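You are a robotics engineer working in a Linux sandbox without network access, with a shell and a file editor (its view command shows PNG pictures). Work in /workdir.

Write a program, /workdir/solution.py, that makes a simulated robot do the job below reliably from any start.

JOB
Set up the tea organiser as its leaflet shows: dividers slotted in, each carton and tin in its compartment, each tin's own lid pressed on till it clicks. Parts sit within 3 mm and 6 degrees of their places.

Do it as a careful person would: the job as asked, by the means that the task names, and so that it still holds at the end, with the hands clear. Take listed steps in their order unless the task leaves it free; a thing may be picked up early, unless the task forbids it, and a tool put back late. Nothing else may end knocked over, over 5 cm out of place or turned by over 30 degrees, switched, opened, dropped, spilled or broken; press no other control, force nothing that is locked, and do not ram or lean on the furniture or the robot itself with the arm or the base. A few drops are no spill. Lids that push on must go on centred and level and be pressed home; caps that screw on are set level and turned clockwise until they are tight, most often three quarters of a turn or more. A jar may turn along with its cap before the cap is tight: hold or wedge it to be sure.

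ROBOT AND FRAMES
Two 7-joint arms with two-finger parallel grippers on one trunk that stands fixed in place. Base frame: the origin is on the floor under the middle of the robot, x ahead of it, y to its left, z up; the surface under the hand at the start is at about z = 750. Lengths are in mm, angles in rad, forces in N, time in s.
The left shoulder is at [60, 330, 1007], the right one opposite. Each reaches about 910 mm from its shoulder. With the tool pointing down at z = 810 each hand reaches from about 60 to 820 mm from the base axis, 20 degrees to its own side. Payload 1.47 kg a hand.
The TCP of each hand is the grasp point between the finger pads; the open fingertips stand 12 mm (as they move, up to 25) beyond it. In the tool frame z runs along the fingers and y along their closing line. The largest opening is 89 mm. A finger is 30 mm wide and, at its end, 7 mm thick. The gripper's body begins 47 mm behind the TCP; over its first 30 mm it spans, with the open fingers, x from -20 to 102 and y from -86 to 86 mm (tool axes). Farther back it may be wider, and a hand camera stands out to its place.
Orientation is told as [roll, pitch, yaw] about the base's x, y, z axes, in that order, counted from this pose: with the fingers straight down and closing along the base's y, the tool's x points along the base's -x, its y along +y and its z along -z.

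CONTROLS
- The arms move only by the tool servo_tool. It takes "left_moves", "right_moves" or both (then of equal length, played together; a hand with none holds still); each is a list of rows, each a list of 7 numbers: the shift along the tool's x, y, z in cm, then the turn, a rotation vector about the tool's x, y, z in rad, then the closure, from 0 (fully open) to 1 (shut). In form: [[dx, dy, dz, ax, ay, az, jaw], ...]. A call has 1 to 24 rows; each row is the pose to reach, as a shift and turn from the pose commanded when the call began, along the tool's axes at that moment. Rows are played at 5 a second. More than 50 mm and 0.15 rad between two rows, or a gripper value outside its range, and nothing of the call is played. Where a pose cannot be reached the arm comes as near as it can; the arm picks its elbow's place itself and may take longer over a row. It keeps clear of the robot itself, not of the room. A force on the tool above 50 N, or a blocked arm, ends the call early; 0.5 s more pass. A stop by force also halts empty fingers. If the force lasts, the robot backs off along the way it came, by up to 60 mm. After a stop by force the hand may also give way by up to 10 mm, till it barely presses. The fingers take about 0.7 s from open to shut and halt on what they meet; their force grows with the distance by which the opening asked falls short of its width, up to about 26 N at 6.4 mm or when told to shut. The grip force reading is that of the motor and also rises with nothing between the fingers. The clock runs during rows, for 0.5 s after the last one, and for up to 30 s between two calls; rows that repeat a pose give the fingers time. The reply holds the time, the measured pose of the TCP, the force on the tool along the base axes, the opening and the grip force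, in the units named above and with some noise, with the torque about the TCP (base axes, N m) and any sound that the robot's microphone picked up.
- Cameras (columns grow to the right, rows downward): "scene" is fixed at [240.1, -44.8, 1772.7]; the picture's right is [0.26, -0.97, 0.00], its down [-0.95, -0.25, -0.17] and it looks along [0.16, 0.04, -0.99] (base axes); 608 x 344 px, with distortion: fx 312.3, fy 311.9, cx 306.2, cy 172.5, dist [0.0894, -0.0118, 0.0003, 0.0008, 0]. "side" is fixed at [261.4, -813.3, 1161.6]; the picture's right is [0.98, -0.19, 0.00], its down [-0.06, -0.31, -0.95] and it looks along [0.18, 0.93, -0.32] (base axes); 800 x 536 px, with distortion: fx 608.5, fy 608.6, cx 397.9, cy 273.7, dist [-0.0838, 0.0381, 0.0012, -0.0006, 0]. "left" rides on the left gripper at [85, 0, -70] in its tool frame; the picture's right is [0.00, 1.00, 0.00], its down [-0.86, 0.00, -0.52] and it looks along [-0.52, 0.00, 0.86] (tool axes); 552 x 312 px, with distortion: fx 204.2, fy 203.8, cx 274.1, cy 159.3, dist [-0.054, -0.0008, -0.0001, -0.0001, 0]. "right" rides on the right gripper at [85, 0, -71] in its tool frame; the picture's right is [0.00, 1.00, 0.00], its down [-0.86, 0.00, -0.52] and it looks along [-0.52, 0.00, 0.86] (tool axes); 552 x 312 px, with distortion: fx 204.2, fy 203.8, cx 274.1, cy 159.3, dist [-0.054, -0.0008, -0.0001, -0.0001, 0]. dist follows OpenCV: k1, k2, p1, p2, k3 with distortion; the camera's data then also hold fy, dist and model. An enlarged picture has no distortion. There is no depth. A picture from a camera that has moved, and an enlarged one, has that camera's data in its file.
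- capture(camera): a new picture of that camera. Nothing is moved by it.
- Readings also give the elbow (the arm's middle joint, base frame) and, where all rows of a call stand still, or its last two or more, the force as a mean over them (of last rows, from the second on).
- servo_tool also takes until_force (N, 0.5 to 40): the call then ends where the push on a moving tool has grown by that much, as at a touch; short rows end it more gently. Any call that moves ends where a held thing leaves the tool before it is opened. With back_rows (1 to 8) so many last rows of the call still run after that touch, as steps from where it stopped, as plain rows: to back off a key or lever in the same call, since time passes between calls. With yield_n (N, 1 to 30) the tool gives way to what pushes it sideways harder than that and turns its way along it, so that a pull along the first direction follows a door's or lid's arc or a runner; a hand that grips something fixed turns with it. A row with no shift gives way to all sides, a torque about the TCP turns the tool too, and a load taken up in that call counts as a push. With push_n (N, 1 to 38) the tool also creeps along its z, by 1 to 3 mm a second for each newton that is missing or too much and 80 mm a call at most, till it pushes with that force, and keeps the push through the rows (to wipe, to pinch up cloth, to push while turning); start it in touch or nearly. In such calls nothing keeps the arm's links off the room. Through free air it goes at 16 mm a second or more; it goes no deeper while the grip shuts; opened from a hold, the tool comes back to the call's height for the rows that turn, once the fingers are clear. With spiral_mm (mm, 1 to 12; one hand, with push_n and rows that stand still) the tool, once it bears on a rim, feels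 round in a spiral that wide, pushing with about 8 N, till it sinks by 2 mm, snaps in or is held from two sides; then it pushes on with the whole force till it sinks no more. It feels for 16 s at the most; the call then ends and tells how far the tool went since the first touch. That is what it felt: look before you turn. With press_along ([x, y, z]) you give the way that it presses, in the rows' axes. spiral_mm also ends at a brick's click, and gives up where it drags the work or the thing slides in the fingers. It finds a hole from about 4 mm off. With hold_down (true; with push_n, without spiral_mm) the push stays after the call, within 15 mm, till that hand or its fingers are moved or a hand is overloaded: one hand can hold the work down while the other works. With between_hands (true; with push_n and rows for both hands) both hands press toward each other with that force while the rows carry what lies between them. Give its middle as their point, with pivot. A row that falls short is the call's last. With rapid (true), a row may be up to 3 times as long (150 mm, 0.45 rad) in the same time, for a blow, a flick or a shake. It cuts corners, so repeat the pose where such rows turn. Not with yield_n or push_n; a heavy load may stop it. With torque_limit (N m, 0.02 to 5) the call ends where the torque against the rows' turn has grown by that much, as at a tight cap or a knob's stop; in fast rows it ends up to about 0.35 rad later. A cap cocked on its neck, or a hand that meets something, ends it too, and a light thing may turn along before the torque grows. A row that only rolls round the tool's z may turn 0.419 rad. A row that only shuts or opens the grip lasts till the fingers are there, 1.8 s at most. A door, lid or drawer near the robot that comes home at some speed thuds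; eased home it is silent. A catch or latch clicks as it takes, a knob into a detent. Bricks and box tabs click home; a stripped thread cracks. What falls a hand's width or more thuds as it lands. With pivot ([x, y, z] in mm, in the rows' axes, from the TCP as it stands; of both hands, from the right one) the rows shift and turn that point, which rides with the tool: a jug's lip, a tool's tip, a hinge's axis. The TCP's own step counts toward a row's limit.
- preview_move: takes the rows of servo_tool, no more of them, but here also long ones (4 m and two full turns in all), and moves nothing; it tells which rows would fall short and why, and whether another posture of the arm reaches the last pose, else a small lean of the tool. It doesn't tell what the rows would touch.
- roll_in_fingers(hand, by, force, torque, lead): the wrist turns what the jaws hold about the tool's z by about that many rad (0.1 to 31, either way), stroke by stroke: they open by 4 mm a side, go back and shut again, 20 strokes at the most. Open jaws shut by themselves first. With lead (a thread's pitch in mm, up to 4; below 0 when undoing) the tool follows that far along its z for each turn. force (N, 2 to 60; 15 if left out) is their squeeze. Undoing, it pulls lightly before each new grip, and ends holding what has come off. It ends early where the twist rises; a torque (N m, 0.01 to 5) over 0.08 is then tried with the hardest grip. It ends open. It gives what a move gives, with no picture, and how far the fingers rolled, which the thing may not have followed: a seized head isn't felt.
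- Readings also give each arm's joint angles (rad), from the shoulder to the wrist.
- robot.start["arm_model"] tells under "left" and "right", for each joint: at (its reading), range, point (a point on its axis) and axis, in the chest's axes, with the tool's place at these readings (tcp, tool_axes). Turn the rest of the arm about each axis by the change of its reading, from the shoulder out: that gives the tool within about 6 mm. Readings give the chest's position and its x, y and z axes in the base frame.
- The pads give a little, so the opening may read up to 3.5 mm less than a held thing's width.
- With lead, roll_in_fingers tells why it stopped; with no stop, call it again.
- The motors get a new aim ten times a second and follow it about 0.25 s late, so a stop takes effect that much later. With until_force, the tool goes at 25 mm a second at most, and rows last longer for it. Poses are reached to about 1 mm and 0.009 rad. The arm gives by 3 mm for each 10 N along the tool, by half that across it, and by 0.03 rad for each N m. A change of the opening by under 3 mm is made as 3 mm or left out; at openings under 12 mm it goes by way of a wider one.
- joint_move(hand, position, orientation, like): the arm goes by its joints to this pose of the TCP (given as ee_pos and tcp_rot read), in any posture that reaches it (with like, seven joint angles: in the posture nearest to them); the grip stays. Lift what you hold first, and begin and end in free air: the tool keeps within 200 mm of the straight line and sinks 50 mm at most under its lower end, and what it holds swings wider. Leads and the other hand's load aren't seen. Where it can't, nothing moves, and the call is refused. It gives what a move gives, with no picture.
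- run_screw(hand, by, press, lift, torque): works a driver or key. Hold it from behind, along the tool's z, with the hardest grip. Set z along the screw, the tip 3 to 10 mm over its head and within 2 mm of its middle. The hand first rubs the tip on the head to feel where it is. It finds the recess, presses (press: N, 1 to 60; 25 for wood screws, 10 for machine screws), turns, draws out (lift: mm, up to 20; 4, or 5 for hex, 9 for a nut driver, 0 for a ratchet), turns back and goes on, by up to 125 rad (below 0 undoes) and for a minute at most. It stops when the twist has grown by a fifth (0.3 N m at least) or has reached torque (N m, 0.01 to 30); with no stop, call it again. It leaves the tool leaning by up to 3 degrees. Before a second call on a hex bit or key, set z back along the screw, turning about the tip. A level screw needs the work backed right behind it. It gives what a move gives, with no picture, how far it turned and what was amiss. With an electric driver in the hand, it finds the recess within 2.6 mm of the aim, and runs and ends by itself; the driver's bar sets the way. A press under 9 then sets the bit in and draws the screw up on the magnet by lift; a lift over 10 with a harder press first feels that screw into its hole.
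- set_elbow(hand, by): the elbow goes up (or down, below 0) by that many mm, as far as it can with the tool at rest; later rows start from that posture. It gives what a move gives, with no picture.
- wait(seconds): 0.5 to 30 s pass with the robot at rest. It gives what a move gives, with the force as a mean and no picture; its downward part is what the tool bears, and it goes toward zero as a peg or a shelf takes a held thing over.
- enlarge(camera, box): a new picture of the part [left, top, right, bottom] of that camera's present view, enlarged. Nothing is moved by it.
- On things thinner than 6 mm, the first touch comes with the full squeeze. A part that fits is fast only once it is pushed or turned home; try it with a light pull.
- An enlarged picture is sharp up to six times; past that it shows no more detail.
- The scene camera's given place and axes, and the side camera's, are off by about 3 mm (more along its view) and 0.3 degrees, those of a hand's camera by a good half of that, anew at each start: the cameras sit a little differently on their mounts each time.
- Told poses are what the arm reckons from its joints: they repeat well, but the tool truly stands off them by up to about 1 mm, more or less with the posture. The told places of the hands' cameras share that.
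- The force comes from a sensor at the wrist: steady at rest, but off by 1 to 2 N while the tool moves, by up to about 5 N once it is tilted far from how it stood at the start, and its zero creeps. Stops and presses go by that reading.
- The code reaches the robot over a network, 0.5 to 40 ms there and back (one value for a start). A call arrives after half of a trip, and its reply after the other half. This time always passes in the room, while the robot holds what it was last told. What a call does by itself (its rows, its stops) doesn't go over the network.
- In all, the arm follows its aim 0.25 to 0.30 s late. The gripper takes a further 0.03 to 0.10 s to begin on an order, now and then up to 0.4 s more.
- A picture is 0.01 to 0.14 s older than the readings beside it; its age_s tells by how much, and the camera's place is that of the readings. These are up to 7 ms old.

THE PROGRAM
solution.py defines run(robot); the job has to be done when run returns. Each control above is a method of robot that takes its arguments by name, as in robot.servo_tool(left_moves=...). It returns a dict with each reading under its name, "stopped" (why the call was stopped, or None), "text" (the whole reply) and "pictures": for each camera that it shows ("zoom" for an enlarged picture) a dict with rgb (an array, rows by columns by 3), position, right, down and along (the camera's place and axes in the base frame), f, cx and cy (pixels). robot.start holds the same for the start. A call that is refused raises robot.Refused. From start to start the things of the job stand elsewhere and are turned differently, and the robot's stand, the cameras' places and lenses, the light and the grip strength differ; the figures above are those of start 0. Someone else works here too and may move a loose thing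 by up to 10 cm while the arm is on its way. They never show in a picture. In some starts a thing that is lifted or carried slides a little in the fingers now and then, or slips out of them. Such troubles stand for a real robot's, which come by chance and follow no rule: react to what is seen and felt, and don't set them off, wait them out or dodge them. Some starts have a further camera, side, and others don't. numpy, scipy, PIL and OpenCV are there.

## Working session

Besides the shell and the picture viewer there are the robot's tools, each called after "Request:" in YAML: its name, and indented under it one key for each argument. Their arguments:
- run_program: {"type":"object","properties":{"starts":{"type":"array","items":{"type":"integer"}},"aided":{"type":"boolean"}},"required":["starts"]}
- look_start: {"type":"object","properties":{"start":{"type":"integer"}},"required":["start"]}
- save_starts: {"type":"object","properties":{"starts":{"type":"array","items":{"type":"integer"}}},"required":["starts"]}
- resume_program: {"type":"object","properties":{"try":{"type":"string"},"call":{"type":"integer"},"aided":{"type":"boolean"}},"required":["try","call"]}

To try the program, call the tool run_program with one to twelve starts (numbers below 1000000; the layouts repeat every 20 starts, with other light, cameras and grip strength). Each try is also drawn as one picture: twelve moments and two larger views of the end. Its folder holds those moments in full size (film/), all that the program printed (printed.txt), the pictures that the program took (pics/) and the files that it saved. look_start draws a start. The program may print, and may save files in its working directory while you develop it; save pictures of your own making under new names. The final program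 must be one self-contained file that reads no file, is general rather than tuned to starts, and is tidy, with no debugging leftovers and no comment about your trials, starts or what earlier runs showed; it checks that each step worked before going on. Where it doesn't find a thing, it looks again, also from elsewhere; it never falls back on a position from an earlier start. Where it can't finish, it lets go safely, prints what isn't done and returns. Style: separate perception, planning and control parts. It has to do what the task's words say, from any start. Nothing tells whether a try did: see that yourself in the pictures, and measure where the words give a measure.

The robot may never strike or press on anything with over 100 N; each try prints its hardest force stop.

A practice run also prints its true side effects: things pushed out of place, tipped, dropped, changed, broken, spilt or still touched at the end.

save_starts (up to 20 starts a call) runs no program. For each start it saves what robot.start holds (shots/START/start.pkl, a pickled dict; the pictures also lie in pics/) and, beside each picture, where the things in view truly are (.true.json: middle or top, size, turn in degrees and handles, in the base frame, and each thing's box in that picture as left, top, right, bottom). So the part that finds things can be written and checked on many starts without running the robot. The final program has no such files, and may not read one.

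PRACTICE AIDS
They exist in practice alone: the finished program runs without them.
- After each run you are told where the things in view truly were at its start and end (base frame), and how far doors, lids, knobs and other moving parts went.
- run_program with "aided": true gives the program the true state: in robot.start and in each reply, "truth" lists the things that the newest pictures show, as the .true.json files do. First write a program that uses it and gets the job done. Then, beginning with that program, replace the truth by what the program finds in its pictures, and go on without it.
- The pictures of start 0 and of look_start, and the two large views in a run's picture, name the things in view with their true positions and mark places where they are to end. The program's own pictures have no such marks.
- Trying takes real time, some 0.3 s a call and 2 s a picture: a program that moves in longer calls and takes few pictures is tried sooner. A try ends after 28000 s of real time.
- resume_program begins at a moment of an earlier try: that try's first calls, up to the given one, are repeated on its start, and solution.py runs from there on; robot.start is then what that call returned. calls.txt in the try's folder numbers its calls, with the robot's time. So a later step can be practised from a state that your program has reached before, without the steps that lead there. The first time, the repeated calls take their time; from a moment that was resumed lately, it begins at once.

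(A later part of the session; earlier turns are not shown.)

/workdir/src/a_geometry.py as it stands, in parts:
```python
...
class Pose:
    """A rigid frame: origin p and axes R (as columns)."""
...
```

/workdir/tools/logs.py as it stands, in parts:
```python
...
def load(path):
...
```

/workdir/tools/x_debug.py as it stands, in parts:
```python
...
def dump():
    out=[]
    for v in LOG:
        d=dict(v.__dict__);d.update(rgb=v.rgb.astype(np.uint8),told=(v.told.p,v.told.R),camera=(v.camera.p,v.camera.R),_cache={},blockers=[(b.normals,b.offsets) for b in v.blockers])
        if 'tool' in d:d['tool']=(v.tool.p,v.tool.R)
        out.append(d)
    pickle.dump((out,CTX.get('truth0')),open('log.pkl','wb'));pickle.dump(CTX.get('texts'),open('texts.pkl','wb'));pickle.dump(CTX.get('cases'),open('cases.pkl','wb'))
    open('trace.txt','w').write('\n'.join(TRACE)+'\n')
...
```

```bash
cd /workdir && cat src/d_planning.py; cat tools/x_debug.py; cat tools/logs.py; cat tools/tr.sh
```

```text
from c_perception import *
# ======================================================================================
# Planning
# ======================================================================================

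TRANSIT = TABLE + 133.0       # a height above everything on the table
HIGH = TRANSIT + 66.0         # the height of an empty hand's TCP when it travels by the joints
GRIP_DEPTH = {'divider': 18.0, 'carton': 24.0, 'tin': 16.5, 'lid': 8.6}
APPROACH_GAP, RELEASE_GAP = 5.0, 2.3      # between each finger and the part
MAX_TILT = 0.88               # of the tool, where it works near the table
MEETING = np.array([450.0, 0.0, 1030.0])  # where one hand passes a part to the other


class Arm:
    """What an arm can reach with its elbow up and its tool pointing about down."""
    SPIN_LIMIT = 2.75
    HAND = hand_points(62.0)

    def __init__(self, side):
        self.side, self.shoulder = side, np.array([60.0, 330.0 * side, 1007.0])
        self.columns = self.shoulder[:2] * [(1, 1), (1, -1)]      # on which the two arms stand
        self.rest = np.array([340.0, 470.0 * side, 1060.0])

    def bearing(self, point):
        return np.arctan2(*(point - self.shoulder)[1::-1])

    def spin(self, pose):
        """The angle of the last joint."""
        return wrap(self.side * (pose.yaw - self.bearing(pose.p)) - np.pi)

    def pose_at(self, point, spin):
        point = np.array(point, float)
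        spin = np.clip(spin, -self.SPIN_LIMIT, self.SPIN_LIMIT)
        return tool_pose(*point, self.bearing(point) + self.side * (spin + np.pi))

    def nearest_pose(self, point, yaw):
        return self.pose_at(point, self.spin(tool_pose(*point, yaw)))

    def lookout(self, point, spin):
        """A pose from which the camera looks down at the point on a slant, as far as the arm reaches."""
        offset = (self.pose_at(point, spin) @ (50, 0, 0) - self.shoulder)[:2]
        offset = unit(offset) * np.clip(np.linalg.norm(offset), 260, 640)
        return self.pose_at((*(self.shoulder[:2] + offset), HIGH + 20), spin)

    def wrist(self, pose):
        """The wrist's place, counted from the shoulder."""
        return pose @ (0, 0, -247.0) - 76.0 * turn(UP * self.bearing(pose.p))[:, 0] - self.shoulder

    def stretch(self, pose):
        return np.linalg.norm(self.wrist(pose))

    def reaches(self, pose, height):
        """Whether the tool can come down to the pose from the height."""
        return (abs(self.spin(pose)) < self.SPIN_LIMIT
                and all(140 < self.stretch(end) < 628 for end in (pose, pose.at_height(height)))
                and np.linalg.norm((pose @ self.HAND)[:, None, :2] - self.columns, axis=2).min() > 105)

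    def posture(self, pose):
        """Joint angles for about that pose.  The elbow stands a little outward: with the upper arm
        upright the shoulder is singular, and passing there would wind its first joint to the end."""
        upper, fore, outward = 298.0, 351.0, 0.4
        stretch = np.clip(self.stretch(pose), fore - upper + 1, upper + fore - 1)
        forward = (np.arccos(unit(self.wrist(pose))[2]) - 0.17
                   - np.arccos((upper ** 2 + stretch ** 2 - fore ** 2) / (2 * upper * stretch)))
        heading, swing = -self.side * self.bearing(pose.p), np.arctan2(outward, forward)
        shoulder = heading - swing, np.hypot(outward, forward), swing
        if shoulder[0] < -2.6:
            shoulder = heading, forward, 0.0
        return [float(angle) for angle in (*shoulder, 1.9, -0.3, 1.2, self.spin(pose))]

    def route(self, start, goal, least_height):
        """Poses from over the start to over the goal, each at least at its least_height(pose).
        The wrist turns the way that it can."""
        ends = [np.r_[pose.p, self.spin(pose), tool_pose(*pose.p, pose.yaw).twist_to(pose)]
                for pose in (start, goal)]
        change = ends[1] - ends[0]
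        count = int(max(np.linalg.norm(change[:2]) / 13, np.linalg.norm(change[3:]) / 0.075)) + 2
        poses = [self.pose_at(state[:3], state[3]).nudged(state[4:]) for state in np.linspace(*ends, count)]
        poses[0], poses[-1] = start, goal
        heights = np.array([least_height(pose) for pose in poses])
        heights[[0, -1]] = np.maximum(heights[[0, -1]], (start.p[2], goal.p[2]))
        apart = abs(np.arange(count)[:, None] - np.arange(count))
        heights = (heights - 24.0 * np.maximum(apart - 1, 0)).max(axis=1)
        return [pose.at_height(height) for pose, height in zip(poses, heights)]


def carrying_height(scene, bulk):
    """A function that tells how high the tool must be in a pose for its bulk to pass over everything."""
    tall = scene.clutter[scene.clutter[:, 2] > TABLE + 35] * (1, 1, 0) + UP * (TRANSIT - 20)
    parts, clutter = Relief(scene.obstacles(), 15.0), Relief(tall, 25.0)

    def least_height(pose):
        points = pose @ bulk
        under = np.maximum(parts.at(points), clutter.at(points)).clip(min=TABLE + RIM)
        return pose.p[2] + (under + 20 - points[:, 2]).max()

    return least_height


def clearance(tool, opening, obstacles):
    """The least distance between the hand and the obstacles as it comes along its axis to the pose."""
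    low, high = hand_boxes(opening).transpose(1, 0, 2)
    low[:, 2] = -np.inf
    local = tool.inverse() @ obstacles
    near = local[((local > low.min(axis=0) - 15) & (local < high.max(axis=0) + 15)).all(axis=1)][:, None]
    gaps = np.maximum(low - near, near - high)
    distances = np.linalg.norm(np.maximum(gaps, 0), axis=2) + np.minimum(gaps.max(axis=2), 0)
    return distances.min(initial=15.0)


def ground_clearance(tool, opening):
    corners = np.array([list(product(*box.T)) for box in hand_boxes(opening)])
    return (tool @ corners)[..., 2].min() - TABLE


@dataclass
class Plan:
    arm: Arm
    grip: Pose                # the tool in the part's frame
    width: float              # of the part between the fingers
    gap: float                # between each finger and the part, as the hand comes at it
    seat: Pose = None         # where the part is to go, in its home's frame

    @property
    def opening(self):
        return self.width + 2 * self.gap


def gap_for(room):
    """The gap that lets the fingers pass midway between the part and what stands next to it."""
    return np.clip((RELEASE_GAP + room) / 2, RELEASE_GAP, APPROACH_GAP)


def failures_near(tool, failed):
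    """How many of the tool poses that have failed are like this one."""
    return sum(abs(tool.twist_to(pose) * [1, 1, 1, 40, 40, 40]).max() < 12 for pose in failed)


# ---- Moving an upright part to its place -------------------------------------------------

def grip_on(part, yaw, lean):
    """The tool's pose in the part's frame.  A divider is held with one end under the camera.
    Leaning fingers take a lid near their lower corners, which alone reach down its low wall."""
    length, width, height = part.shape.size
    along = {'divider': length / 2 - 87.5, 'lid': 8.0 * np.sign(lean)}.get(part.kind, 0.0)
    depth = GRIP_DEPTH[part.kind] - 15.7 * abs(np.sin(lean)) * (part.kind == 'lid')
    tips = tool_pose(0, 0, height - depth, yaw).nudged([along, 0, 0, 0, lean, 0])
    return tips.backed(fingertip(width))


def plan_move(scene, part, arms, failed):
    """The arm and grip that take the part to its place with the most room; None if there is none."""
    width = part.shape.size[1]
    count = round(2 * np.pi / (part.shape.symmetry or np.pi / 24))
    yaws = np.arange(count) * 2 * np.pi / count
    turns = [0] if part.kind == 'tin' or part.closed else range(count)
    around_pick, around_place = scene.obstacles(part), scene.obstacles(part, part.home)
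    best_merit, best, best_room = -np.inf, None, 0.0
    for lean in (0.0, 0.12, -0.12, 0.22, -0.22, 0.32, -0.32):
        grips = [grip_on(part, yaw, lean) for yaw in yaws]
        height = TRANSIT + grips[0].p[2]
        picks = [part.pose @ grip for grip in grips]
        drops = [part.home.pose @ part.place @ grip for grip in grips]
        pick_room = [clearance(pose, width + 2 * RELEASE_GAP, around_pick) for pose in picks]
        drop_room = [clearance(pose, width + 2 * RELEASE_GAP, around_place) for pose in drops]
        for arm in arms:
            drop_spins = {j: arm.spin(pose) for j, pose in enumerate(drops) if arm.reaches(pose, height)}
            for i in (i for i, pose in enumerate(picks) if pick_room[i] > 0 and arm.reaches(pose, height)):
                effort = 8 * abs(lean) + 0.003 * arm.stretch(picks[i]) + 3 * failures_near(picks[i], failed)
                for k in (k for k in turns if (i + k) % count in drop_spins):
                    j = (i + k) % count
                    room = min(pick_room[i], drop_room[j])
                    merit = (min(room, 4.0) + 0.2 * min(pick_room[i], 12.0) + 0.3 * min(drop_room[j], 6.0)
                             - effort - 0.1 * abs(drop_spins[j] - arm.spin(picks[i])))
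                    if merit > best_merit:
                        seat = part.place @ Pose.level(0, 0, 0, yaws[k])
                        best_merit, best_room = merit, room
                        best = Plan(arm, grips[i], width, gap_for(pick_room[i]), seat)
        if best_room > 0.5:
            break
    return best


# ---- Standing up a part that has fallen --------------------------------------------------

def any_grips(shape, direction, spread):
    """All grips that come within the spread (rad) of the direction, in the part's frame.
    Each is told as its firmness, the tool's pose and the width between the fingers."""
    skin = shape.skin(2.0)[0] - shape.middle
    closings = np.eye(3) if shape.symmetry else [UP, *circle(1, 0, 24)[:12]]
    for closing, angle in product(closings, np.arange(24) * np.pi / 12):
        approach = turn(closing * angle) @ (UP if closing[2] < 0.5 else np.eye(3)[1])
        across, width = np.cross(closing, approach), 2 * (skin @ closing).max()
        if width > 80 or approach @ direction < np.cos(spread):
            continue
        face = skin[skin @ closing > width / 2 - 0.15] @ np.column_stack([across, approach])
        for offset, depth, side in product((0, -20, 20, -40, 40), (31, 22, 15, 8.5, 5.5, 2.7), (1, -1)):
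            under = face[abs(face[:, 0] - offset) < 11]
            if len(under) > 3 and depth > min(np.ptp(under[:, 1]), 5):
                tip = under[:, 1].min() + depth
                lever = np.linalg.norm(under[under[:, 1] < tip].mean(axis=0))
                tips = Pose(shape.middle + offset * across + tip * approach,
                            np.column_stack([side * across, side * closing, approach]))
                yield np.log(min(depth, 15)) * 2 - lever / 20, tips.backed(fingertip(width)), width


def stands_up(grip, width):
    """Whether a hand with that grip can stand the part upright on the table."""
    return -grip.R[2, 2] > np.cos(MAX_TILT) and ground_clearance(grip.shifted(UP * TABLE), width) > 0.5


def plan_rescue(scene, part, arms, failed):
    """A grip on a part however it lies, best one that can stand it up; None if there is none."""
    options = []
    for firmness, grip, width in any_grips(part.shape, -part.pose.R[2], MAX_TILT):
        tool = part.pose @ grip
        lays_down = part.kind == 'carton' and grip.R[2, 2] < 0.75
        gain = (9 - 2 * grip.tilt) * stands_up(grip, width) + 6 * lays_down - 3 * (width > 60)
        options.append((firmness + gain - 3 * tool.tilt - 3 * failures_near(tool, failed), grip, width))
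    obstacles, own = scene.obstacles(part), part.pose @ part.shape.points
    best_merit, best = -np.inf, None
    for merit, grip, width in sorted(options, key=lambda option: -option[0]):
        if merit + 4.0 < best_merit:
            break
        tool, opening = part.pose @ grip, width + 2 * RELEASE_GAP
        able = [arm for arm in arms if arm.reaches(tool, HIGH)]
        if able and ground_clearance(tool, width) > 0.5 and clearance(tool, opening + 6, own) > 0.5:
            room = clearance(tool, opening, obstacles)
            if room > -0.5 and merit + min(room, 4.0) > best_merit:
                arm = min(able, key=lambda arm: abs(arm.stretch(tool) - 420) + 40 * abs(arm.spin(tool)))
                best_merit, best = merit + min(room, 4.0), Plan(arm, grip, width, gap_for(room))
    return best


def plan_handover(shape, giver, taker):
    """How the taker (an arm) gets a grip from above on what the giver's plan holds: the taker's plan,
    and the poses in which the part could be offered.  The tools lean toward each other."""
    bulk = giver.grip @ np.vstack([hand_points(giver.width), hand_points(giver.width + 2 * APPROACH_GAP)])
    options = []
    for firmness, grip, width in any_grips(shape, -UP, 0.1):
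        if stands_up(grip, width):
            plan = Plan(taker, grip, width, 2 * APPROACH_GAP)
            cameras_together = grip.R[:, 0] @ giver.grip.R[:, 0]
            room = min(clearance(grip, plan.opening, bulk), 8.0)
            options.append((firmness + room + 0.3 * cameras_together, plan))
    plan = max(options, key=lambda option: option[0])[1]
    giving, taking = giver.grip.R[:, 2], plan.grip.R[:, 2]
    in_part = axes_from(taking - giving, taking + giving + 0.01 * giver.grip.R[:, 0])
    opposed = giving @ taking < -0.8
    poses = []
    for roll in np.arange(-5.9, 6) * np.pi / 6 if opposed else (0.0, -0.4, 0.4):
        axes = turn([0, roll, 0]) @ axes_from(np.array([0, giver.arm.side, 0]), -UP) @ in_part.T
        poses.append(Pose(MEETING - axes @ shape.middle, axes))
    if opposed:
        poses.sort(key=lambda pose: -(pose @ giver.grip).R[2, 0] - (pose @ plan.grip).R[2, 0])
    return plan, poses


def stance(shape, plan):
    """How the plan's grip can put a part on the table: upright if it can, else lying as low as it can."""
    if stands_up(plan.grip, plan.width):
        return Pose(UP * TABLE)
    _, closing, approach = plan.grip.R.T
    sides = circle(1, 0, 4 if shape.symmetry else 24)
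    ups = [up for up in (-UP, *sides) if -approach @ up > np.cos(MAX_TILT)]
    up = min(ups or [-approach], key=lambda up: np.ptp(shape.points @ up) + approach @ up)
    axes = axes_from(UP, np.eye(3)[1]) @ axes_from(up, closing).T
    return Pose(UP * (TABLE - (shape.points @ up).min()) - (axes @ shape.middle) * (1, 1, 0), axes)


def plan_set_down(scene, part, plan, start):
    """The tool's pose that puts the held part on a free spot of the table near the start, or None.
    A carton that has to lie is laid so that a slanted grip can get at its top."""
    rest, obstacles = stance(part.shape, plan), scene.obstacles()
    grips = [rest @ plan.grip]
    if part.kind == 'carton' and abs(rest.R[2, 2]) < 0.5:
        slanted = [rest @ grip_on(part, k * np.pi / 2, np.pi / 4) for k in range(4)]
        grips.append(min(slanted, key=lambda tool: tool.R[2, 2]))
    spots = grid(*(np.arange(low, high, 12.0) for low, high in WORK_AREA.T), [0.0]).reshape(-1, 3)
    spots = spots[abs(np.linalg.norm((spots - plan.arm.shoulder)[:, :2], axis=1) - 440) < 170]
    outline = rest @ part.shape.skin(12.0)[0]
    options = []
    for margin in (30.0, 15.0):
        relief = Relief(obstacles, margin)
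        for turned in (Pose.level(0, 0, 0, k * np.pi / 6) for k in range(12)):
            prints = spots[:, None] + turned @ outline
            free = (relief.at(prints) <= TABLE).all(axis=1)
            free[free] = (scene.table.distance(prints[free]) < -margin).all(axis=1)
            effort = 40 * abs(wrap((turned @ grips[0]).yaw - start.yaw)) - 8 * margin
            options += [(effort + np.linalg.norm((spot - start.p)[:2]), turned.shifted(spot))
                        for spot in spots[free]]
    for _, place in sorted(options, key=lambda option: option[0]):
        tools = [place @ grip for grip in grips]
        if all(plan.arm.reaches(tool, HIGH) for tool in tools) and all(
                clearance(tool, plan.width + 2 * APPROACH_GAP, obstacles) > 10 for tool in tools):
            return tools[0]
    return None
import pickle, traceback, sys, time as _time
np.set_printoptions(precision=2,suppress=True,linewidth=200)
LOG=[];TRACE=[];CTX={'n':0}
def tr(*a): TRACE.append('%d t%.0f '%(CTX['n'],CTX.get('clock',0))+' '.join(str(x) for x in a))
def ps(p): return None if p is None else '(%.1f %.1f %.1f|%.1f t%.1f)'%(*p.p,np.degrees(p.yaw),np.degrees(np.arccos(np.clip(p.R[2,2],-1,1))))
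def fmt(x):
    if isinstance(x,Pose): return ps(x)
    if isinstance(x,Part): return x.name+str(ps(x.pose))
    if isinstance(x,Fit): return 'fit%s s%.2f n%d'%(ps(x.pose),x.support,x.count)
    if isinstance(x,Plan): return 'plan %s w%.0f gap %.1f grip%s dir%s'%('RL'[x.arm.side>0],x.width,x.gap,ps(x.grip),x.grip.R[:,2])
    if isinstance(x,Hand): return x.name
    if isinstance(x,(float,np.floating)): return '%.2f'%x
    if isinstance(x,tuple): return ' '.join(fmt(y) for y in x)
    if isinstance(x,(bool,np.bool_,str,int,type(None),np.ndarray)): return str(x)
    return ''
def spy(owner,name):
    f=owner[name] if isinstance(owner,dict) else getattr(owner,name)
    def g(*a,**k):
        try: r=f(*a,**k)
        except Setback as e: tr(name,*[fmt(x) for x in a if isinstance(x,(Part,Hand))],'SETBACK',e);raise
        tr(name,*[fmt(x) for x in a if isinstance(x,(Part,Hand))],'->',fmt(r));return r
    if isinstance(owner,dict): owner[name]=g
    else: setattr(owner,name,staticmethod(g) if isinstance(vars(owner)[name],staticmethod) else g)
class Proxy:
    def __init__(s,r): s.r=r;s.start=r.start;s.Refused=r.Refused
    def __getattr__(s,n):
        def g(**k):
            fake=n=='servo_tool' and CTX.get('drop') and CTX['drop'](k)
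            try: r=getattr(s.r,n)(**k)
            except s.Refused as e: tr('SETBACK refused',n,k.get('position'),str(e)[:200]);raise
            if fake: r['stopped']='(harness) the held thing left the tool'
            CTX['n']+=1;CTX['clock']=r.get('clock',0);CTX['truth']=r.get('truth',CTX.get('truth'))
            if n in('servo_tool','joint_move'):
                h=k.get('hand') or ('left' if 'left_moves' in k else 'right');t=r['text'];i=t.lower().find('heard')
                tr('  ',n[0],h[0],len(k.get(h+'_moves',[])),{a:b for a,b in k.items() if a[-5:]!='moves' and n[0]=='s'} or '',r[h+'_ee_pos'],r[h+'_tcp_rot'],'w',r[h+'_grip_width'],'F',r[h+'_contact_force'],r[h+'_moment'],'q',np.round(r[h+'_joint angles'],1)[[0,1,2,6]],'OUT' if 'out of reach' in t else '',(r['stopped'] or '')[:110],t[i:i+90].split('\n')[0] if i>=0 else '')
                CTX.setdefault('texts',{})[CTX['n']]=t
            return r
        return g
_View=View.__init__
def _vi(s,*a,**k):
    _View(s,*a,**k);s.call=CTX['n'];s.hand=None;s.tag='';LOG.append(s)
    if len(LOG)>12: LOG[-12]._cache={}
    if len(LOG)>45: LOG[-45].rgb=LOG[-45].rgb.astype(np.uint8);LOG[-45]._cache={}
View.__init__=_vi
_look=Hand.look
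def _lk(s,*a,**k):
    v=_look(s,*a,**k);v.hand=s.name;v.tool=s.pose;v.tag=sys._getframe(1).f_code.co_name;v.truth=CTX.get('truth');v.load=s.load and (s.load.p,s.load.R);return v
Hand.look=_lk
def dump():
    out=[]
    for v in LOG:
        d=dict(v.__dict__);d.update(rgb=v.rgb.astype(np.uint8),told=(v.told.p,v.told.R),camera=(v.camera.p,v.camera.R),_cache={},blockers=[(b.normals,b.offsets) for b in v.blockers])
        if 'tool' in d:d['tool']=(v.tool.p,v.tool.R)
        out.append(d)
    pickle.dump((out,CTX.get('truth0')),open('log.pkl','wb'));pickle.dump(CTX.get('texts'),open('texts.pkl','wb'));pickle.dump(CTX.get('cases'),open('cases.pkl','wb'))
    open('trace.txt','w').write('\n'.join(TRACE)+'\n')
for n in ('sight','find','find_front'): spy(Scene,n)
for n in [k for k in vars(Job) if k[0]!='_' and k not in('hand_for','hand_of','other','hand_near','loaded_hand','overview','seat_pose','sighted_seat_pose','next_move','measure_load','finish','work')]: spy(Job,n)
for n in ('locate_held','calibrate','read_label','plan_move','plan_rescue','plan_set_down','plan_handover'): spy(globals(),n)
_steer=Hand.steer
def _st(hand,misfit,*a):
    def m():
        e=misfit();tr('   misfit',e*[1,1,1,1e3,1e3,1e3]);return e
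    return _steer(hand,m,*a)
Hand.steer=_st
_nm=Job.next_move
def nm(s,part):
    try: return _nm(s,part)
    except Setback as e: tr('MOVE FAILED',part.name,e);raise
Job.next_move=nm
_rf=Scene.refind
def rf(s,part,views,area,**k):
    pk=lambda p:p and (p.p,p.R)
    case=dict(calls=[v.call for v in views],part=part.name,area=area,poses={q.name:pk(q.pose) for q in s.parts},holders={q.name:q.holder and q.holder.name for q in s.parts},table=(s.table.normals,s.table.offsets),clutter=s.clutter,truth=CTX.get('truth'))
    t0=_time.process_time();r=_rf(s,part,views,area,**k);c=part.pose@part.shape.middle;t=truth_of(part,c)
    tr('REFIND',fmt(part),r,'in',part.holder and part.holder.name,'%.0fs'%(_time.process_time()-t0),*(['err',(c-t['centre']).round(1),'true',t['centre'],t.get('yaw'),t.get('tilt')] if t else []))
    case['found']=pk(part.pose) if r else None;CTX.setdefault('cases',[]).append(case);return r
Scene.refind=rf
def truth_of(part,near):
    words=part.name.split();ts=[t for t in CTX.get('truth') or [] if (part.kind=='divider' and ' '.join(words[-2:]) in t['name']) or (part.kind!='divider' and words[0] in t['name'] and t['name'].endswith(words[-1]))]
    return min(ts,key=lambda t:np.linalg.norm(t['centre']-near)) if ts else None
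_ml=Job.measure_load
def ml(hand):
    part=hand.part;before=hand.load;r=_ml(hand);c=hand.pose@hand.load@part.shape.middle;t=truth_of(part,c)
    tr('   LOAD',part.name,'change',(before.twist_to(hand.load)*[1,1,1,57,57,57]).round(1),*(['err',(c-t['centre']).round(1),'tilt',t['tilt'],round(np.degrees((hand.pose@hand.load).tilt),1)] if t else []));return r
Job.measure_load=staticmethod(ml)
def grade(T):
    o=[t for t in T if t['name']=='tea organiser'][0];O=Pose.level(*o['centre'][:2],0,np.radians(o['yaw'])).inverse();out=[];worst=[0,0]
    want={'long divider':(0,0,774,0,180),'short divider':(32.5,0,774,90,180),'sugar carton':(-65,32.5,800,0,90),'stirrer carton':(0,32.5,812,0,90),'sweetener carton':(65,32.5,790,0,90)}
    for c,x in(('red',-65),('green',0),('blue',65)): want[c+' tea tin']=(x,-32.5,789,0,360);want[c+' tin lid']=(x,-32.5,819,0,1e-6)
    for t in T:
        if t['name'] in want:
            *p,yaw,per=want[t['name']];q=O@t['centre']
            if t['name'][:5]=='short': q[0]=abs(q[0])
            d=np.linalg.norm(q-p);a=max(abs(wrap(t['yaw']-o['yaw']-yaw,per)),t['tilt']);worst=np.maximum(worst,(d,a));out.append(t['name'])
            if d>2.2 or a>3.5: print('OFF',t['name'],(q-p).round(1),a)
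    print('GRADE n',len(out),'worst %.1f mm %.0f deg'%tuple(worst))
_run=run
def run(robot):
    CTX['truth0']=robot.start.get('truth');t=_time.time()
    try:
        _run(Proxy(robot))
        if CTX['truth0']: grade(robot.capture(camera='scene')['truth'])
    except Exception: print(traceback.format_exc()[-400:])
    finally: dump();print(*[x[:130].replace('MOVE FAILED ','') for x in TRACE if 'FAILED' in x][:5],sep='\n');print('calls',CTX['n'],'setbacks',sum('FAILED' in x for x in TRACE),'real %.0f'%(_time.time()-t))
import sys,pickle,numpy as np,cv2
sys.path.insert(0,'/workdir/src')
from c_perception import *
np.set_printoptions(precision=3,suppress=True,linewidth=200)
def load(path):
    L,T=pickle.load(open(path,'rb'));V=[]
    for d in L:
        v=View.__new__(View);v.__dict__.update(d);v._cache={}
        v.told=Pose(*d['told']);v.camera=Pose(*d['camera']) if 'camera' in d else v.told;v.rgb=d['rgb'].astype(np.float32)
        v.blockers=[Solid(*b) for b in d['blockers']]
        if 'tool' in d:v.tool=Pose(*d['tool'])
        V.append(v)
    return V,T
def tpose(t): return Pose.level(*t['centre'][:2],t['foot_top_z'][0],np.radians(t['yaw']))
def th(T,n): return [t for t in T if t['name']==n][0]
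def img(v,sc=1):
    im=np.ascontiguousarray(v.rgb.astype(np.uint8)[...,::-1])
    return cv2.resize(im,None,fx=sc,fy=sc,interpolation=cv2.INTER_CUBIC) if sc!=1 else im
def dots(im,px,sc=1,col=(0,255,255),r=1):
    for p in px.reshape(-1,2):
        if np.all(np.abs(p)<1e4): cv2.circle(im,tuple(np.round(((p+0.5)*sc-0.5)*16).astype(int)),int(r*16),col,-1,cv2.LINE_AA,4)
def mont(ims,cols,out='/tmp/v/m.png'):
    H=max(i.shape[0] for i in ims);W=max(i.shape[1] for i in ims);rows=(len(ims)+cols-1)//cols
    M=np.zeros((rows*H,cols*W,3),np.uint8)
    for k,i in enumerate(ims):
        r,c=divmod(k,cols);M[r*H:r*H+i.shape[0],c*W:c*W+i.shape[1]]=i
    cv2.imwrite(out,M)
#!/bin/bash
# tr.sh run from to [width]
awk -v a=$2 -v b=$3 '$1>=a && $1<=b' runs/$1/trace.txt | sed -e 's/np\.[a-z0-9]*//g; s/  */ /g; s/\[ /[/g; s/ q \[[^]]*\]//' | cut -c1-${4:-170}
```

```bash
cd /workdir && tools/tr.sh 033_start42 105 175 215 | grep -v misfit | head -90
```

```text
105 t182 s l 2 [508.9, 66.9, 799.3] [0.002, 0.002, 3.025] w 14.0 F [0.2, -0.3, 0.1] [0.03, 0.02, -0.03] 
106 t183 s l 5 [508.2, 65.5, 948.7] [0.002, 0.002, 3.025] w 14.0 F [0.2, -0.1, -0.1] [0.01, 0.03, -0.03] 
107 t0 sight left short divider(529.8 63.8 756.0|173.4 t0.0) -> True
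107 t0 bring_home left short divider(529.8 63.8 756.0|173.4 t0.0) -> None
107 t0 plan_move right short divider(340.3 6.4 754.0|88.0 t0.0) -> plan L w5 gap 4.5 grip(22.0 0.0 43.1|-0.0 t180.0) dir[0. 0. -1.]
108 t185 j l 0 [340.5, 28.6, 948.9] [0.0, 0.003, 1.536] w 14.0 F [-0.6, -0.2, 0.4] [0.01, -0.05, -0.04] 
108 t185 reach_for right short divider(340.3 6.4 754.0|88.0 t0.0) -> left
109 t0 sight right short divider(340.0 7.4 754.0|87.9 t0.0) -> True
109 t0 watch left right short divider(340.0 7.4 754.0|87.9 t0.0) -> 
110 t186 s l 2 [340.7, 28.6, 948.9] [0.004, 0.002, 1.538] w 14.0 F [0.2, 0.0, -0.1] [-0.02, 0.01, -0.03] 
111 t192 s l 3 {'until_force': 4.0} [341.3, 28.6, 824.7] [0.004, 0.0, 1.538] w 14.0 F [0.4, -0.2, 0.0] [0.02, 0.04, -0.02] 
112 t0 sight right short divider(340.3 7.4 754.0|88.0 t0.0) -> True
112 t0 watch left right short divider(340.3 7.4 754.0|88.0 t0.0) -> 
113 t193 s l 3 [341.6, 29.1, 824.6] [0.004, 0.002, 1.538] w 14.0 F [-0.1, -0.1, -0.1] [0.01, -0.02, -0.03] 
114 t195 s l 1 {'until_force': 4.0} [341.1, 29.2, 797.5] [0.004, 0.0, 1.538] w 14.0 F [0.3, -0.3, 0.0] [0.02, 0.05, -0.01] 
115 t196 s l 2 [341.0, 29.2, 797.5] [0.004, 0.0, 1.538] w 4.8 F [0.2, -0.3, -0.1] [0.03, 0.03, -0.02] 
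115 t196 take left right short dividerNone -> None
116 t202 s l 24 [501.0, 2.0, 855.7] [0.005, 0.002, 3.028] w 4.8 F [0.0, -0.3, 0.0] [0.02, 0.0, -0.02] 
118 t0 locate_held -> fit(522.9 -0.8 812.2|173.5 t0.1) s0.67 n36
118 t0 LOAD right short divider change [-0.2 0.2 0. -0. 0. 0.1] err [0.9 -0.8 3.2] tilt 3 0.1
119 t0 sight organiser(526.4 31.1 750.0|-96.7 t0.0) -> True
120 t203 s l 2 {'until_force': 4.0} [500.7, 2.4, 837.6] [0.005, 0.002, 3.028] w 4.8 F [0.0, -0.1, -0.2] [0.01, 0.0, -0.02] 
122 t0 locate_held -> fit(522.7 -0.4 794.1|173.5 t0.1) s0.64 n36
122 t0 LOAD right short divider change [-0. -0. -0. 0. -0. -0.] err [0.6 -0.4 3.1] tilt 3 0.1
123 t0 sight organiser(526.5 31.4 750.0|-96.7 t0.0) -> True
124 t204 s l 3 [500.6, 1.7, 838.9] [0.005, 0.002, 3.028] w 4.8 F [0.1, -0.2, -0.2] [0.02, 0.03, -0.02] 
125 t0 sight organiser(526.4 31.4 750.0|-96.6 t0.0) -> True
126 t209 s l 24 {'until_force': 4.0} [501.3, 1.3, 814.1] [0.004, 0.007, 3.028] w 4.8 F [-0.1, -0.1, -0.4] [-0.02, -0.19, -0.04] stopped in row 21 (left hand): the force on the tool changed by as much as was asked; t
127 t210 s l 12 {'until_force': 4.0} [500.9, 1.7, 813.7] [0.005, 0.005, 3.026] w 4.8 F [0.0, -0.1, -0.4] [0.01, -0.13, -0.05] stopped in row 4 (left hand): the force on the tool changed by as much as was asked; the 
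127 t210 put left SETBACK it does not go in
128 t212 s l 6 [500.5, 1.3, 856.0] [0.002, -0.009, 3.03] w 4.8 F [0.1, -0.3, -3.2] [-0.06, 0.09, -0.02] 
130 t0 locate_held -> fit(522.1 -1.3 812.3|173.7 t0.5) s0.69 n36
130 t0 LOAD right short divider change [-0. -0. 0. 0. -0. 0.1] err [0.2 -0.4 3.3] tilt 4 0.5
131 t0 sight organiser(526.4 31.4 750.0|-96.6 t0.0) -> False
132 t215 s l 9 [501.4, 1.4, 967.0] [0.002, -0.007, 3.03] w 4.8 F [0.2, -0.4, -3.0] [-0.05, 0.1, -0.03] 
132 t215 SETBACK refused joint_move [528.3739208388533, 81.3206821188165, 969.0] it found no way there; nothing moved
133 t220 s l 24 [529.2, 80.9, 969.5] [-0.002, 0.006, -1.532] w 4.8 F [0.1, -0.2, -2.9] [-0.02, -0.09, -0.02] 
135 t224 j l 0 [568.2, 4.9, 968.2] [0.003, -0.009, 2.574] w 4.8 F [0.0, -0.3, -3.1] [0.0, 0.1, -0.03] 
137 t226 j l 0 [481.4, 8.3, 969.0] [0.003, -0.003, 0.392] w 4.8 F [0.5, 0.0, -3.1] [0.11, 0.05, -0.02] 
138 t0 look_around left -> 
138 t0 sight organiser(526.4 31.4 750.0|-96.6 t0.0) -> False
138 t0 find organiser(526.4 31.4 750.0|-96.6 t0.0) -> False
138 t0 REFIND organiser(526.4 31.4 750.0|-96.6 t0.0) False in None 5s err [52.4 60.4 -150. ] true [474.0, -29.0, 921.0] 113.0 4
139 t234 j l 0 [339.6, 470.1, 1059.6] [0.005, 0.002, 1.504] w 4.8 F [0.2, -0.4, -2.8] [0.12, 0.12, -0.03] 
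141 t239 j r 0 [469.6, -270.0, 1059.9] [-0.002, -0.002, 1.572] w 88.8 F [0.0, 0.3, -0.2] [-0.04, 0.0, 0.01] 
143 t244 j r 0 [275.2, -110.2, 1060.0] [0.0, 0.005, -0.003] w 88.8 F [-0.2, -0.1, -0.9] [0.02, -0.02, 0.0] 
145 t248 j r 0 [340.0, -470.3, 1059.7] [0.0, -0.002, -1.256] w 88.8 F [-0.2, 0.1, -0.6] [-0.01, -0.02, 0.01] 
145 t248 SETBACK refused joint_move [470.0, 270.0, 1060.0] it found no way there; nothing moved
146 t254 s l 24 [388.0, 395.6, 966.1] [0.003, -0.002, 2.658] w 4.8 F [0.1, -0.2, -3.1] [-0.04, 0.1, -0.03] 
147 t259 s l 24 [449.4, 302.0, 965.5] [-0.002, 0.0, -2.098] w 4.8 F [0.5, 0.2, -3.3] [-0.15, 0.02, -0.02] 
148 t262 s l 13 [469.7, 270.2, 1060.1] [0.0, 0.002, -1.573] w 4.8 F [0.2, -0.2, -2.9] [-0.06, -0.08, -0.02] 
149 t0 SETBACK refused joint_move [275.0, 110.0, 1060.0] it found no way there; nothing moved
150 t268 s l 24 [402.2, 215.1, 965.6] [0.002, 0.0, 3.133] w 4.8 F [0.4, 0.1, -3.3] [-0.08, 0.12, -0.01] 
151 t273 s l 24 [317.3, 145.1, 966.2] [0.002, -0.004, 1.059] w 4.8 F [0.1, -0.3, -2.8] [0.14, 0.05, -0.02] 
152 t277 s l 17 [275.3, 110.0, 1060.0] [-0.002, -0.002, 0.004] w 4.8 F [0.2, -0.2, -3.1] [0.11, -0.05, -0.01] 
153 t0 sight organiser(526.4 31.4 750.0|-96.6 t0.0) -> False
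153 t0 find organiser(526.4 31.4 750.0|-96.6 t0.0) -> False
153 t0 REFIND organiser(526.4 31.4 750.0|-96.6 t0.0) False in None 13s err [272.4 -47.6 -233. ] true [254.0, 79.0, 1004.0] 90.0 5
153 t0 look_for organiser(526.4 31.4 750.0|-96.6 t0.0) SETBACK it was not found
153 t0 put left SETBACK it was not found
153 t0 bring_home right short dividerNone SETBACK it was not found
153 t0 MOVE FAILED right short divider it was not found
153 t0 plan_set_down right short dividerNone -> (314.0 138.0 793.1|-90.0 t180.0)
154 t296 s l 24 [284.4, 116.0, 855.3] [0.002, -0.002, 1.082] w 4.8 F [0.2, -0.2, -0.2] [0.02, 0.0, -0.02] heard: thud
155 t302 s l 24 [299.5, 127.0, 855.1] [-0.002, -0.002, 2.932] w 4.8 F [0.4, -0.2, 0.0] [0.02, 0.06, -0.02] 
156 t307 s l 24 [313.9, 137.7, 855.1] [-0.002, -0.003, -1.651] w 4.8 F [0.4, -0.4, -0.1] [0.03, 0.05, -0.02] 
157 t308 s l 2 [313.9, 137.6, 855.1] [-0.002, -0.003, -1.571] w 4.8 F [0.2, -0.1, -0.5] [-0.01, 0.0, -0.02] 
158 t310 s l 4 {'until_force': 4.0} [314.1, 137.3, 805.2] [-0.002, -0.003, -1.571] w 4.8 F [0.0, -0.1, 0.0] [-0.01, -0.01, -0.02] 
159 t313 s l 12 {'until_force': 5.0} [314.8, 137.4, 794.2] [0.0, 0.003, -1.571] w 4.8 F [0.5, 0.1, 0.2] [-0.03, 0.04, -0.02] stopped in row 10 (left hand): the force on the tool changed by as much as was asked; the 
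160 t314 s l 2 [314.1, 137.8, 794.4] [0.0, 0.003, -1.571] w 14.0 F [0.3, -0.2, 0.1] [0.03, 0.02, -0.01] 
161 t316 s l 5 [313.4, 138.2, 949.3] [0.0, 0.003, -1.571] w 14.0 F [0.5, -0.1, -0.1] [0.02, 0.06, -0.01] 
161 t316 let_go left -> None
161 t316 set_down left -> None
161 t316 put_aside left -> None
162 t317 s l 2 [313.4, 138.1, 949.4] [0.0, 0.003, -1.571] w 88.8 F [0.4, -0.3, -0.2] [0.03, 0.05, -0.01] 
163 t320 j l 0 [317.4, 210.0, 969.1] [0.002, 0.0, -1.48] w 88.8 F [0.4, 0.0, -0.2] [0.0, 0.04, -0.01] 
165 t324 j l 0 [356.8, 131.7, 969.3] [-0.002, -0.003, 2.551] w 88.8 F [0.2, 0.0, -0.1] [-0.03, 0.02, -0.01] 
167 t326 j l 0 [269.9, 137.4, 968.5] [0.002, 0.002, 0.302] w 88.8 F [0.5, -0.2, -0.2] [0.02, 0.07, -0.01] 
168 t0 look_around left -> 
168 t0 sight organiser(526.4 31.4 750.0|-96.6 t0.0) -> False
168 t0 REFIND right short divider(314.9 159.6 750.8|-89.9 t0.3) False in None 8s err [1. 0.6 0.8] true [314.0, 159.0, 768.0] 90.0 0
169 t338 j l 0 [339.8, 469.8, 1059.8] [-0.002, 0.0, 1.504] w 88.8 F [0.3, -0.2, -0.2] [0.03, 0.02, -0.02] 
171 t344 j r 0 [470.4, -269.8, 1060.5] [-0.002, -0.002, 1.571] w 88.8 F [0.0, 0.0, -0.5] [0.01, 0.01, 0.01] 
173 t349 j r 0 [275.3, -110.1, 1060.3] [0.0, 0.002, 0.0] w 88.8 F [-0.1, 0.2, -0.1] [-0.03, 0.0, 0.01] 
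175 t353 j r 0 [340.0, -470.2, 1060.2] [-0.004, -0.002, -1.262] w 88.8 F [0.3, 0.1, 0.5] [-0.02, 0.06, 0.01] 
```

```bash
cd /workdir && grep -h "LOAD.*divider" runs/0[23]*/trace.txt | wc -l; for d in runs/0[23]*; do grep -H "LOAD.*divider.*err" $d/trace.txt; done | sed -e 's/  */ /g; s/runs\///; s/\/trace.txt//' | awk '{n=NF; if ($(n-1)>=1 ) print}' | cut -c1-170 | head -70
```

```text
336
022_start12:61 t0 LOAD long divider change [ 0. 0. 0. -0. -0. 0.] err [-0.7 0. -0. ] tilt 1 0.2
022_start9:118 t0 LOAD left short divider change [0. 0. 0. 0. 0. 0.] err [45.8 -1.9 -0.8] tilt 1 0.5
022_start9:142 t0 LOAD left short divider change [0. 0. 0. 0. 0. 0.] err [46.3 -1.2 -1. ] tilt 1 0.2
022_start9:146 t0 LOAD left short divider change [0. 0. 0. 0. 0. 0.] err [46.5 -1.6 -1.2] tilt 1 0.1
022_start9:155 t0 LOAD left short divider change [0. 0. 0. 0. 0. 0.] err [46.7 -2.2 -1.4] tilt 1 0.2
022_start9:159 t0 LOAD left short divider change [0. 0. 0. 0. 0. 0.] err [46.5 -2.4 -1.3] tilt 1 0.1
023_start12:85 t0 LOAD left short divider change [ 0.3 0.2 0. -0. 0. -0.2] err [ 0.9 -0.1 2.6] tilt 3 0.0
023_start12:89 t0 LOAD left short divider change [-0. 0. 0. -0. 0. -0.] err [0.7 0. 2.8] tilt 3 0.0
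023_start12:101 t0 LOAD left short divider change [-0. -0. 0. -0. 0. 0.] err [0.5 0.1 2.6] tilt 3 0.1
023_start12:105 t0 LOAD left short divider change [-0.5 0. -0. -0. 0. 0. ] err [0.4 0.1 2.5] tilt 3 0.2
023_start9:106 t0 LOAD left short divider change [ 0.4 0.9 0. -0. -0. -0. ] err [-0.4 -0.6 0. ] tilt 1 0.1
023_start9:111 t0 LOAD left short divider change [-0.8 0.1 0. -0. -0. -0. ] err [-0.1 -0.2 0.5] tilt 1 0.2
023_start9:134 t0 LOAD right short divider change [ 0.3 0.1 -0. -0. -0. 0.3] err [-0.3 -1.2 2. ] tilt 3 0.0
023_start9:139 t0 LOAD right short divider change [ 0.2 -0. -0. -0. -0. 0. ] err [ 0.3 -1.1 1.5] tilt 3 0.0
023_start9:148 t0 LOAD right short divider change [-0. 0. 0. 0. -0. -0.] err [-0.5 -0.8 1.9] tilt 3 0.4
023_start9:152 t0 LOAD right short divider change [ 0. -0. 0. -0. -0. 0.] err [-0.3 -1.3 1.3] tilt 3 0.4
024_start0:93 t0 LOAD long divider change [ 0.5 0.1 -0. 0. 0. 0.5] err [-1. -0.7 3. ] tilt 1 0.1
024_start0:97 t0 LOAD long divider change [-0. 0. -0. 0. 0. 0.1] err [-0.9 -0.6 2.7] tilt 1 0.1
024_start0:110 t0 LOAD long divider change [-0.1 -0. -0. 0. 0. -0. ] err [-0.8 -0.5 2.5] tilt 1 0.3
024_start0:114 t0 LOAD long divider change [-0. 0. -0. -0. 0. 0.] err [-0.8 -0.5 2.9] tilt 1 0.3
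024_start0:249 t0 LOAD right short divider change [ 0.5 0.4 0. -0. 0. 0. ] err [ 1.2 -0.2 1.7] tilt 3 0.1
024_start0:253 t0 LOAD right short divider change [ 0.1 0. 0. -0. 0. 0. ] err [1.1 0.3 1.1] tilt 2 0.1
024_start2:128 t0 LOAD long divider change [ 0.4 0. 0. 0. -0. -0.1] err [ 0.5 2.8 -4.3] tilt 10 0.3
024_start2:132 t0 LOAD long divider change [-0. 0. 0. -0. -0. 0.] err [ 0.3 3.3 -3.7] tilt 10 0.5
027_start0:115 t0 LOAD right short divider change [-0.4 -0.5 0. 0. 0. 0.1] err [1.2 0.5 2.2] tilt 3 0.3
027_start0:120 t0 LOAD right short divider change [ 0.5 -0. 0. 0. 0. -0. ] err [0.9 0.4 2.9] tilt 3 0.2
027_start0:127 t0 LOAD right short divider change [-0. 0. 0. -0. 0. 0.] err [1.5 0.3 2.3] tilt 3 0.3
027_start0:132 t0 LOAD right short divider change [-0. -0. 0. 0. 0. -0.] err [1.8 0.7 3.2] tilt 3 0.3
027_start1:90 t0 LOAD left short divider change [-0.6 -0.1 0. 0. 0. -0.4] err [0.4 0.7 1.3] tilt 2 0.1
027_start1:94 t0 LOAD left short divider change [-0. 0. 0. 0. 0. -0.1] err [0.1 0.2 1.4] tilt 2 0.2
027_start1:111 t0 LOAD left short divider change [ 0.1 -0.1 0. -0. 0. 0. ] err [-0.3 0.7 1.7] tilt 1 0.2
027_start1:115 t0 LOAD left short divider change [ 0. 0. 0. 0. 0. -0.1] err [0.6 1.2 0.9] tilt 1 0.2
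028_start23:125 t0 LOAD left short divider change [-0.9 -0.3 0. -0. 0. 0.6] err [-0.8 -0.7 -0.4] tilt 2 0.1
028_start23:129 t0 LOAD left short divider change [ 0. 0.1 0. 0. 0. -0.1] err [-0.6 -0.4 -0.2] tilt 2 0.1
028_start26:93 t0 LOAD left short divider change [ 0.1 0.5 -0. 0. 0. 0.5] err [-1.7 0.4 -1.1] tilt 1 0.3
028_start30:141 t0 LOAD right short divider change [-0.4 -0.1 0. 0. 0. 0.1] err [ 0.1 -0.1 4.5] tilt 2 0.7
028_start30:146 t0 LOAD right short divider change [ 0. 0. 0. -0. -0. -0.] err [-0.1 -0. 4.5] tilt 2 0.7
029_start47:56 t0 LOAD long divider change [ 0.1 0.9 0. -0. 0. -0.1] err [0.2 1.1 0.2] tilt 1 0.4
030_start30:137 t0 LOAD right short divider change [ 0.1 0.1 0. -0. 0. -0.1] err [0.2 0.2 2.6] tilt 1 0.4
030_start30:141 t0 LOAD right short divider change [ 0.1 0.3 0. -0. 0. -0.3] err [0.4 0.1 2.8] tilt 1 0.4
032_start38:91 t0 LOAD left short divider change [-0.8 -0.2 0. -0. 0. -0.1] err [-0.4 -1.5 -0.4] tilt 1 0.1
032_start38:95 t0 LOAD left short divider change [ 0. -0. -0. 0. -0. -0.] err [-0.3 -1.5 -0.2] tilt 1 0.1
032_start38:121 t0 LOAD right short divider change [-0.1 0.5 0. 0. 0. -0.5] err [ 0.1 -0.2 -0. ] tilt 1 0.1
032_start38:125 t0 LOAD right short divider change [ 0. 0.1 0. -0. 0. -0. ] err [-0.9 -1.4 -0.1] tilt 1 0.1
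033_start42:118 t0 LOAD right short divider change [-0.2 0.2 0. -0. 0. 0.1] err [ 0.9 -0.8 3.2] tilt 3 0.1
033_start42:122 t0 LOAD right short divider change [-0. -0. -0. 0. -0. -0.] err [ 0.6 -0.4 3.1] tilt 3 0.1
033_start42:130 t0 LOAD right short divider change [-0. -0. 0. 0. -0. 0.1] err [ 0.2 -0.4 3.3] tilt 4 0.5grep: runs/020_start3/trace.txt: No such file or directory
grep: runs/021_start3/trace.txt: No such file or directory
grep: runs/022_start10/trace.txt: No such file or directory
grep: runs/022_start14/trace.txt: No such file or directory
grep: runs/022_start16/trace.txt: No such file or directory
grep: runs/022_start17/trace.txt: No such file or directory
grep: runs/022_start19/trace.txt: No such file or directory
grep: runs/022_start8/trace.txt: No such file or directory
grep: runs/025_start0/trace.txt: No such file or directory
grep: runs/031_start28/trace.txt: No such file or directory
```

```bash
mkdir -p /tmp/w && cd /workdir && cat > tools/t_held_collect.py <<'EOF'
import sys,glob,pickle
sys.path.insert(0,'tools')
from logs import *
out=[]
for path in sorted(glob.glob('runs/0[23]*/log.pkl')):
    if int(path[5:8])<22: continue
    try: L,T=pickle.load(open(path,'rb'))
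    except Exception as e: print(path,e);continue
    vs=[d for d in L if d.get('tag') in('measure_load','<listcomp>') and d.get('load') is not None and d.get('truth')]
    i=0
    while i+1<len(vs):
        a,b=vs[i],vs[i+1]
        if b['call']==a['call']+1 and np.allclose(a['tool'][0],b['tool'][0]):
            held=Pose(*a['tool'])@Pose(*a['load']);c=held@np.array([0,0,18.])
            ts=[t for t in b['truth'] if 'divider' in t['name'] and 'stand' not in t['name']]
            if ts:
                t=min(ts,key=lambda t:np.linalg.norm(t['centre']-c))
                if np.linalg.norm(t['centre']-c)<15: out.append((path[5:-8],a,b,t))
            i+=2
        else: i+=1
print(len(out));pickle.dump(out,open('/tmp/w/held.pkl','wb'))
print(out[0][3])
EOF
python3 tools/t_held_collect.py; nproc
```

```text
326
{'name': 'long divider', 'centre': [565.0, 50.0, 901.0], 'size': [196.0, 5.0, 36.0], 'yaw': -89.0, 'tilt': 0, 'foot_top_z': [883.0, 919.0]}
2
```

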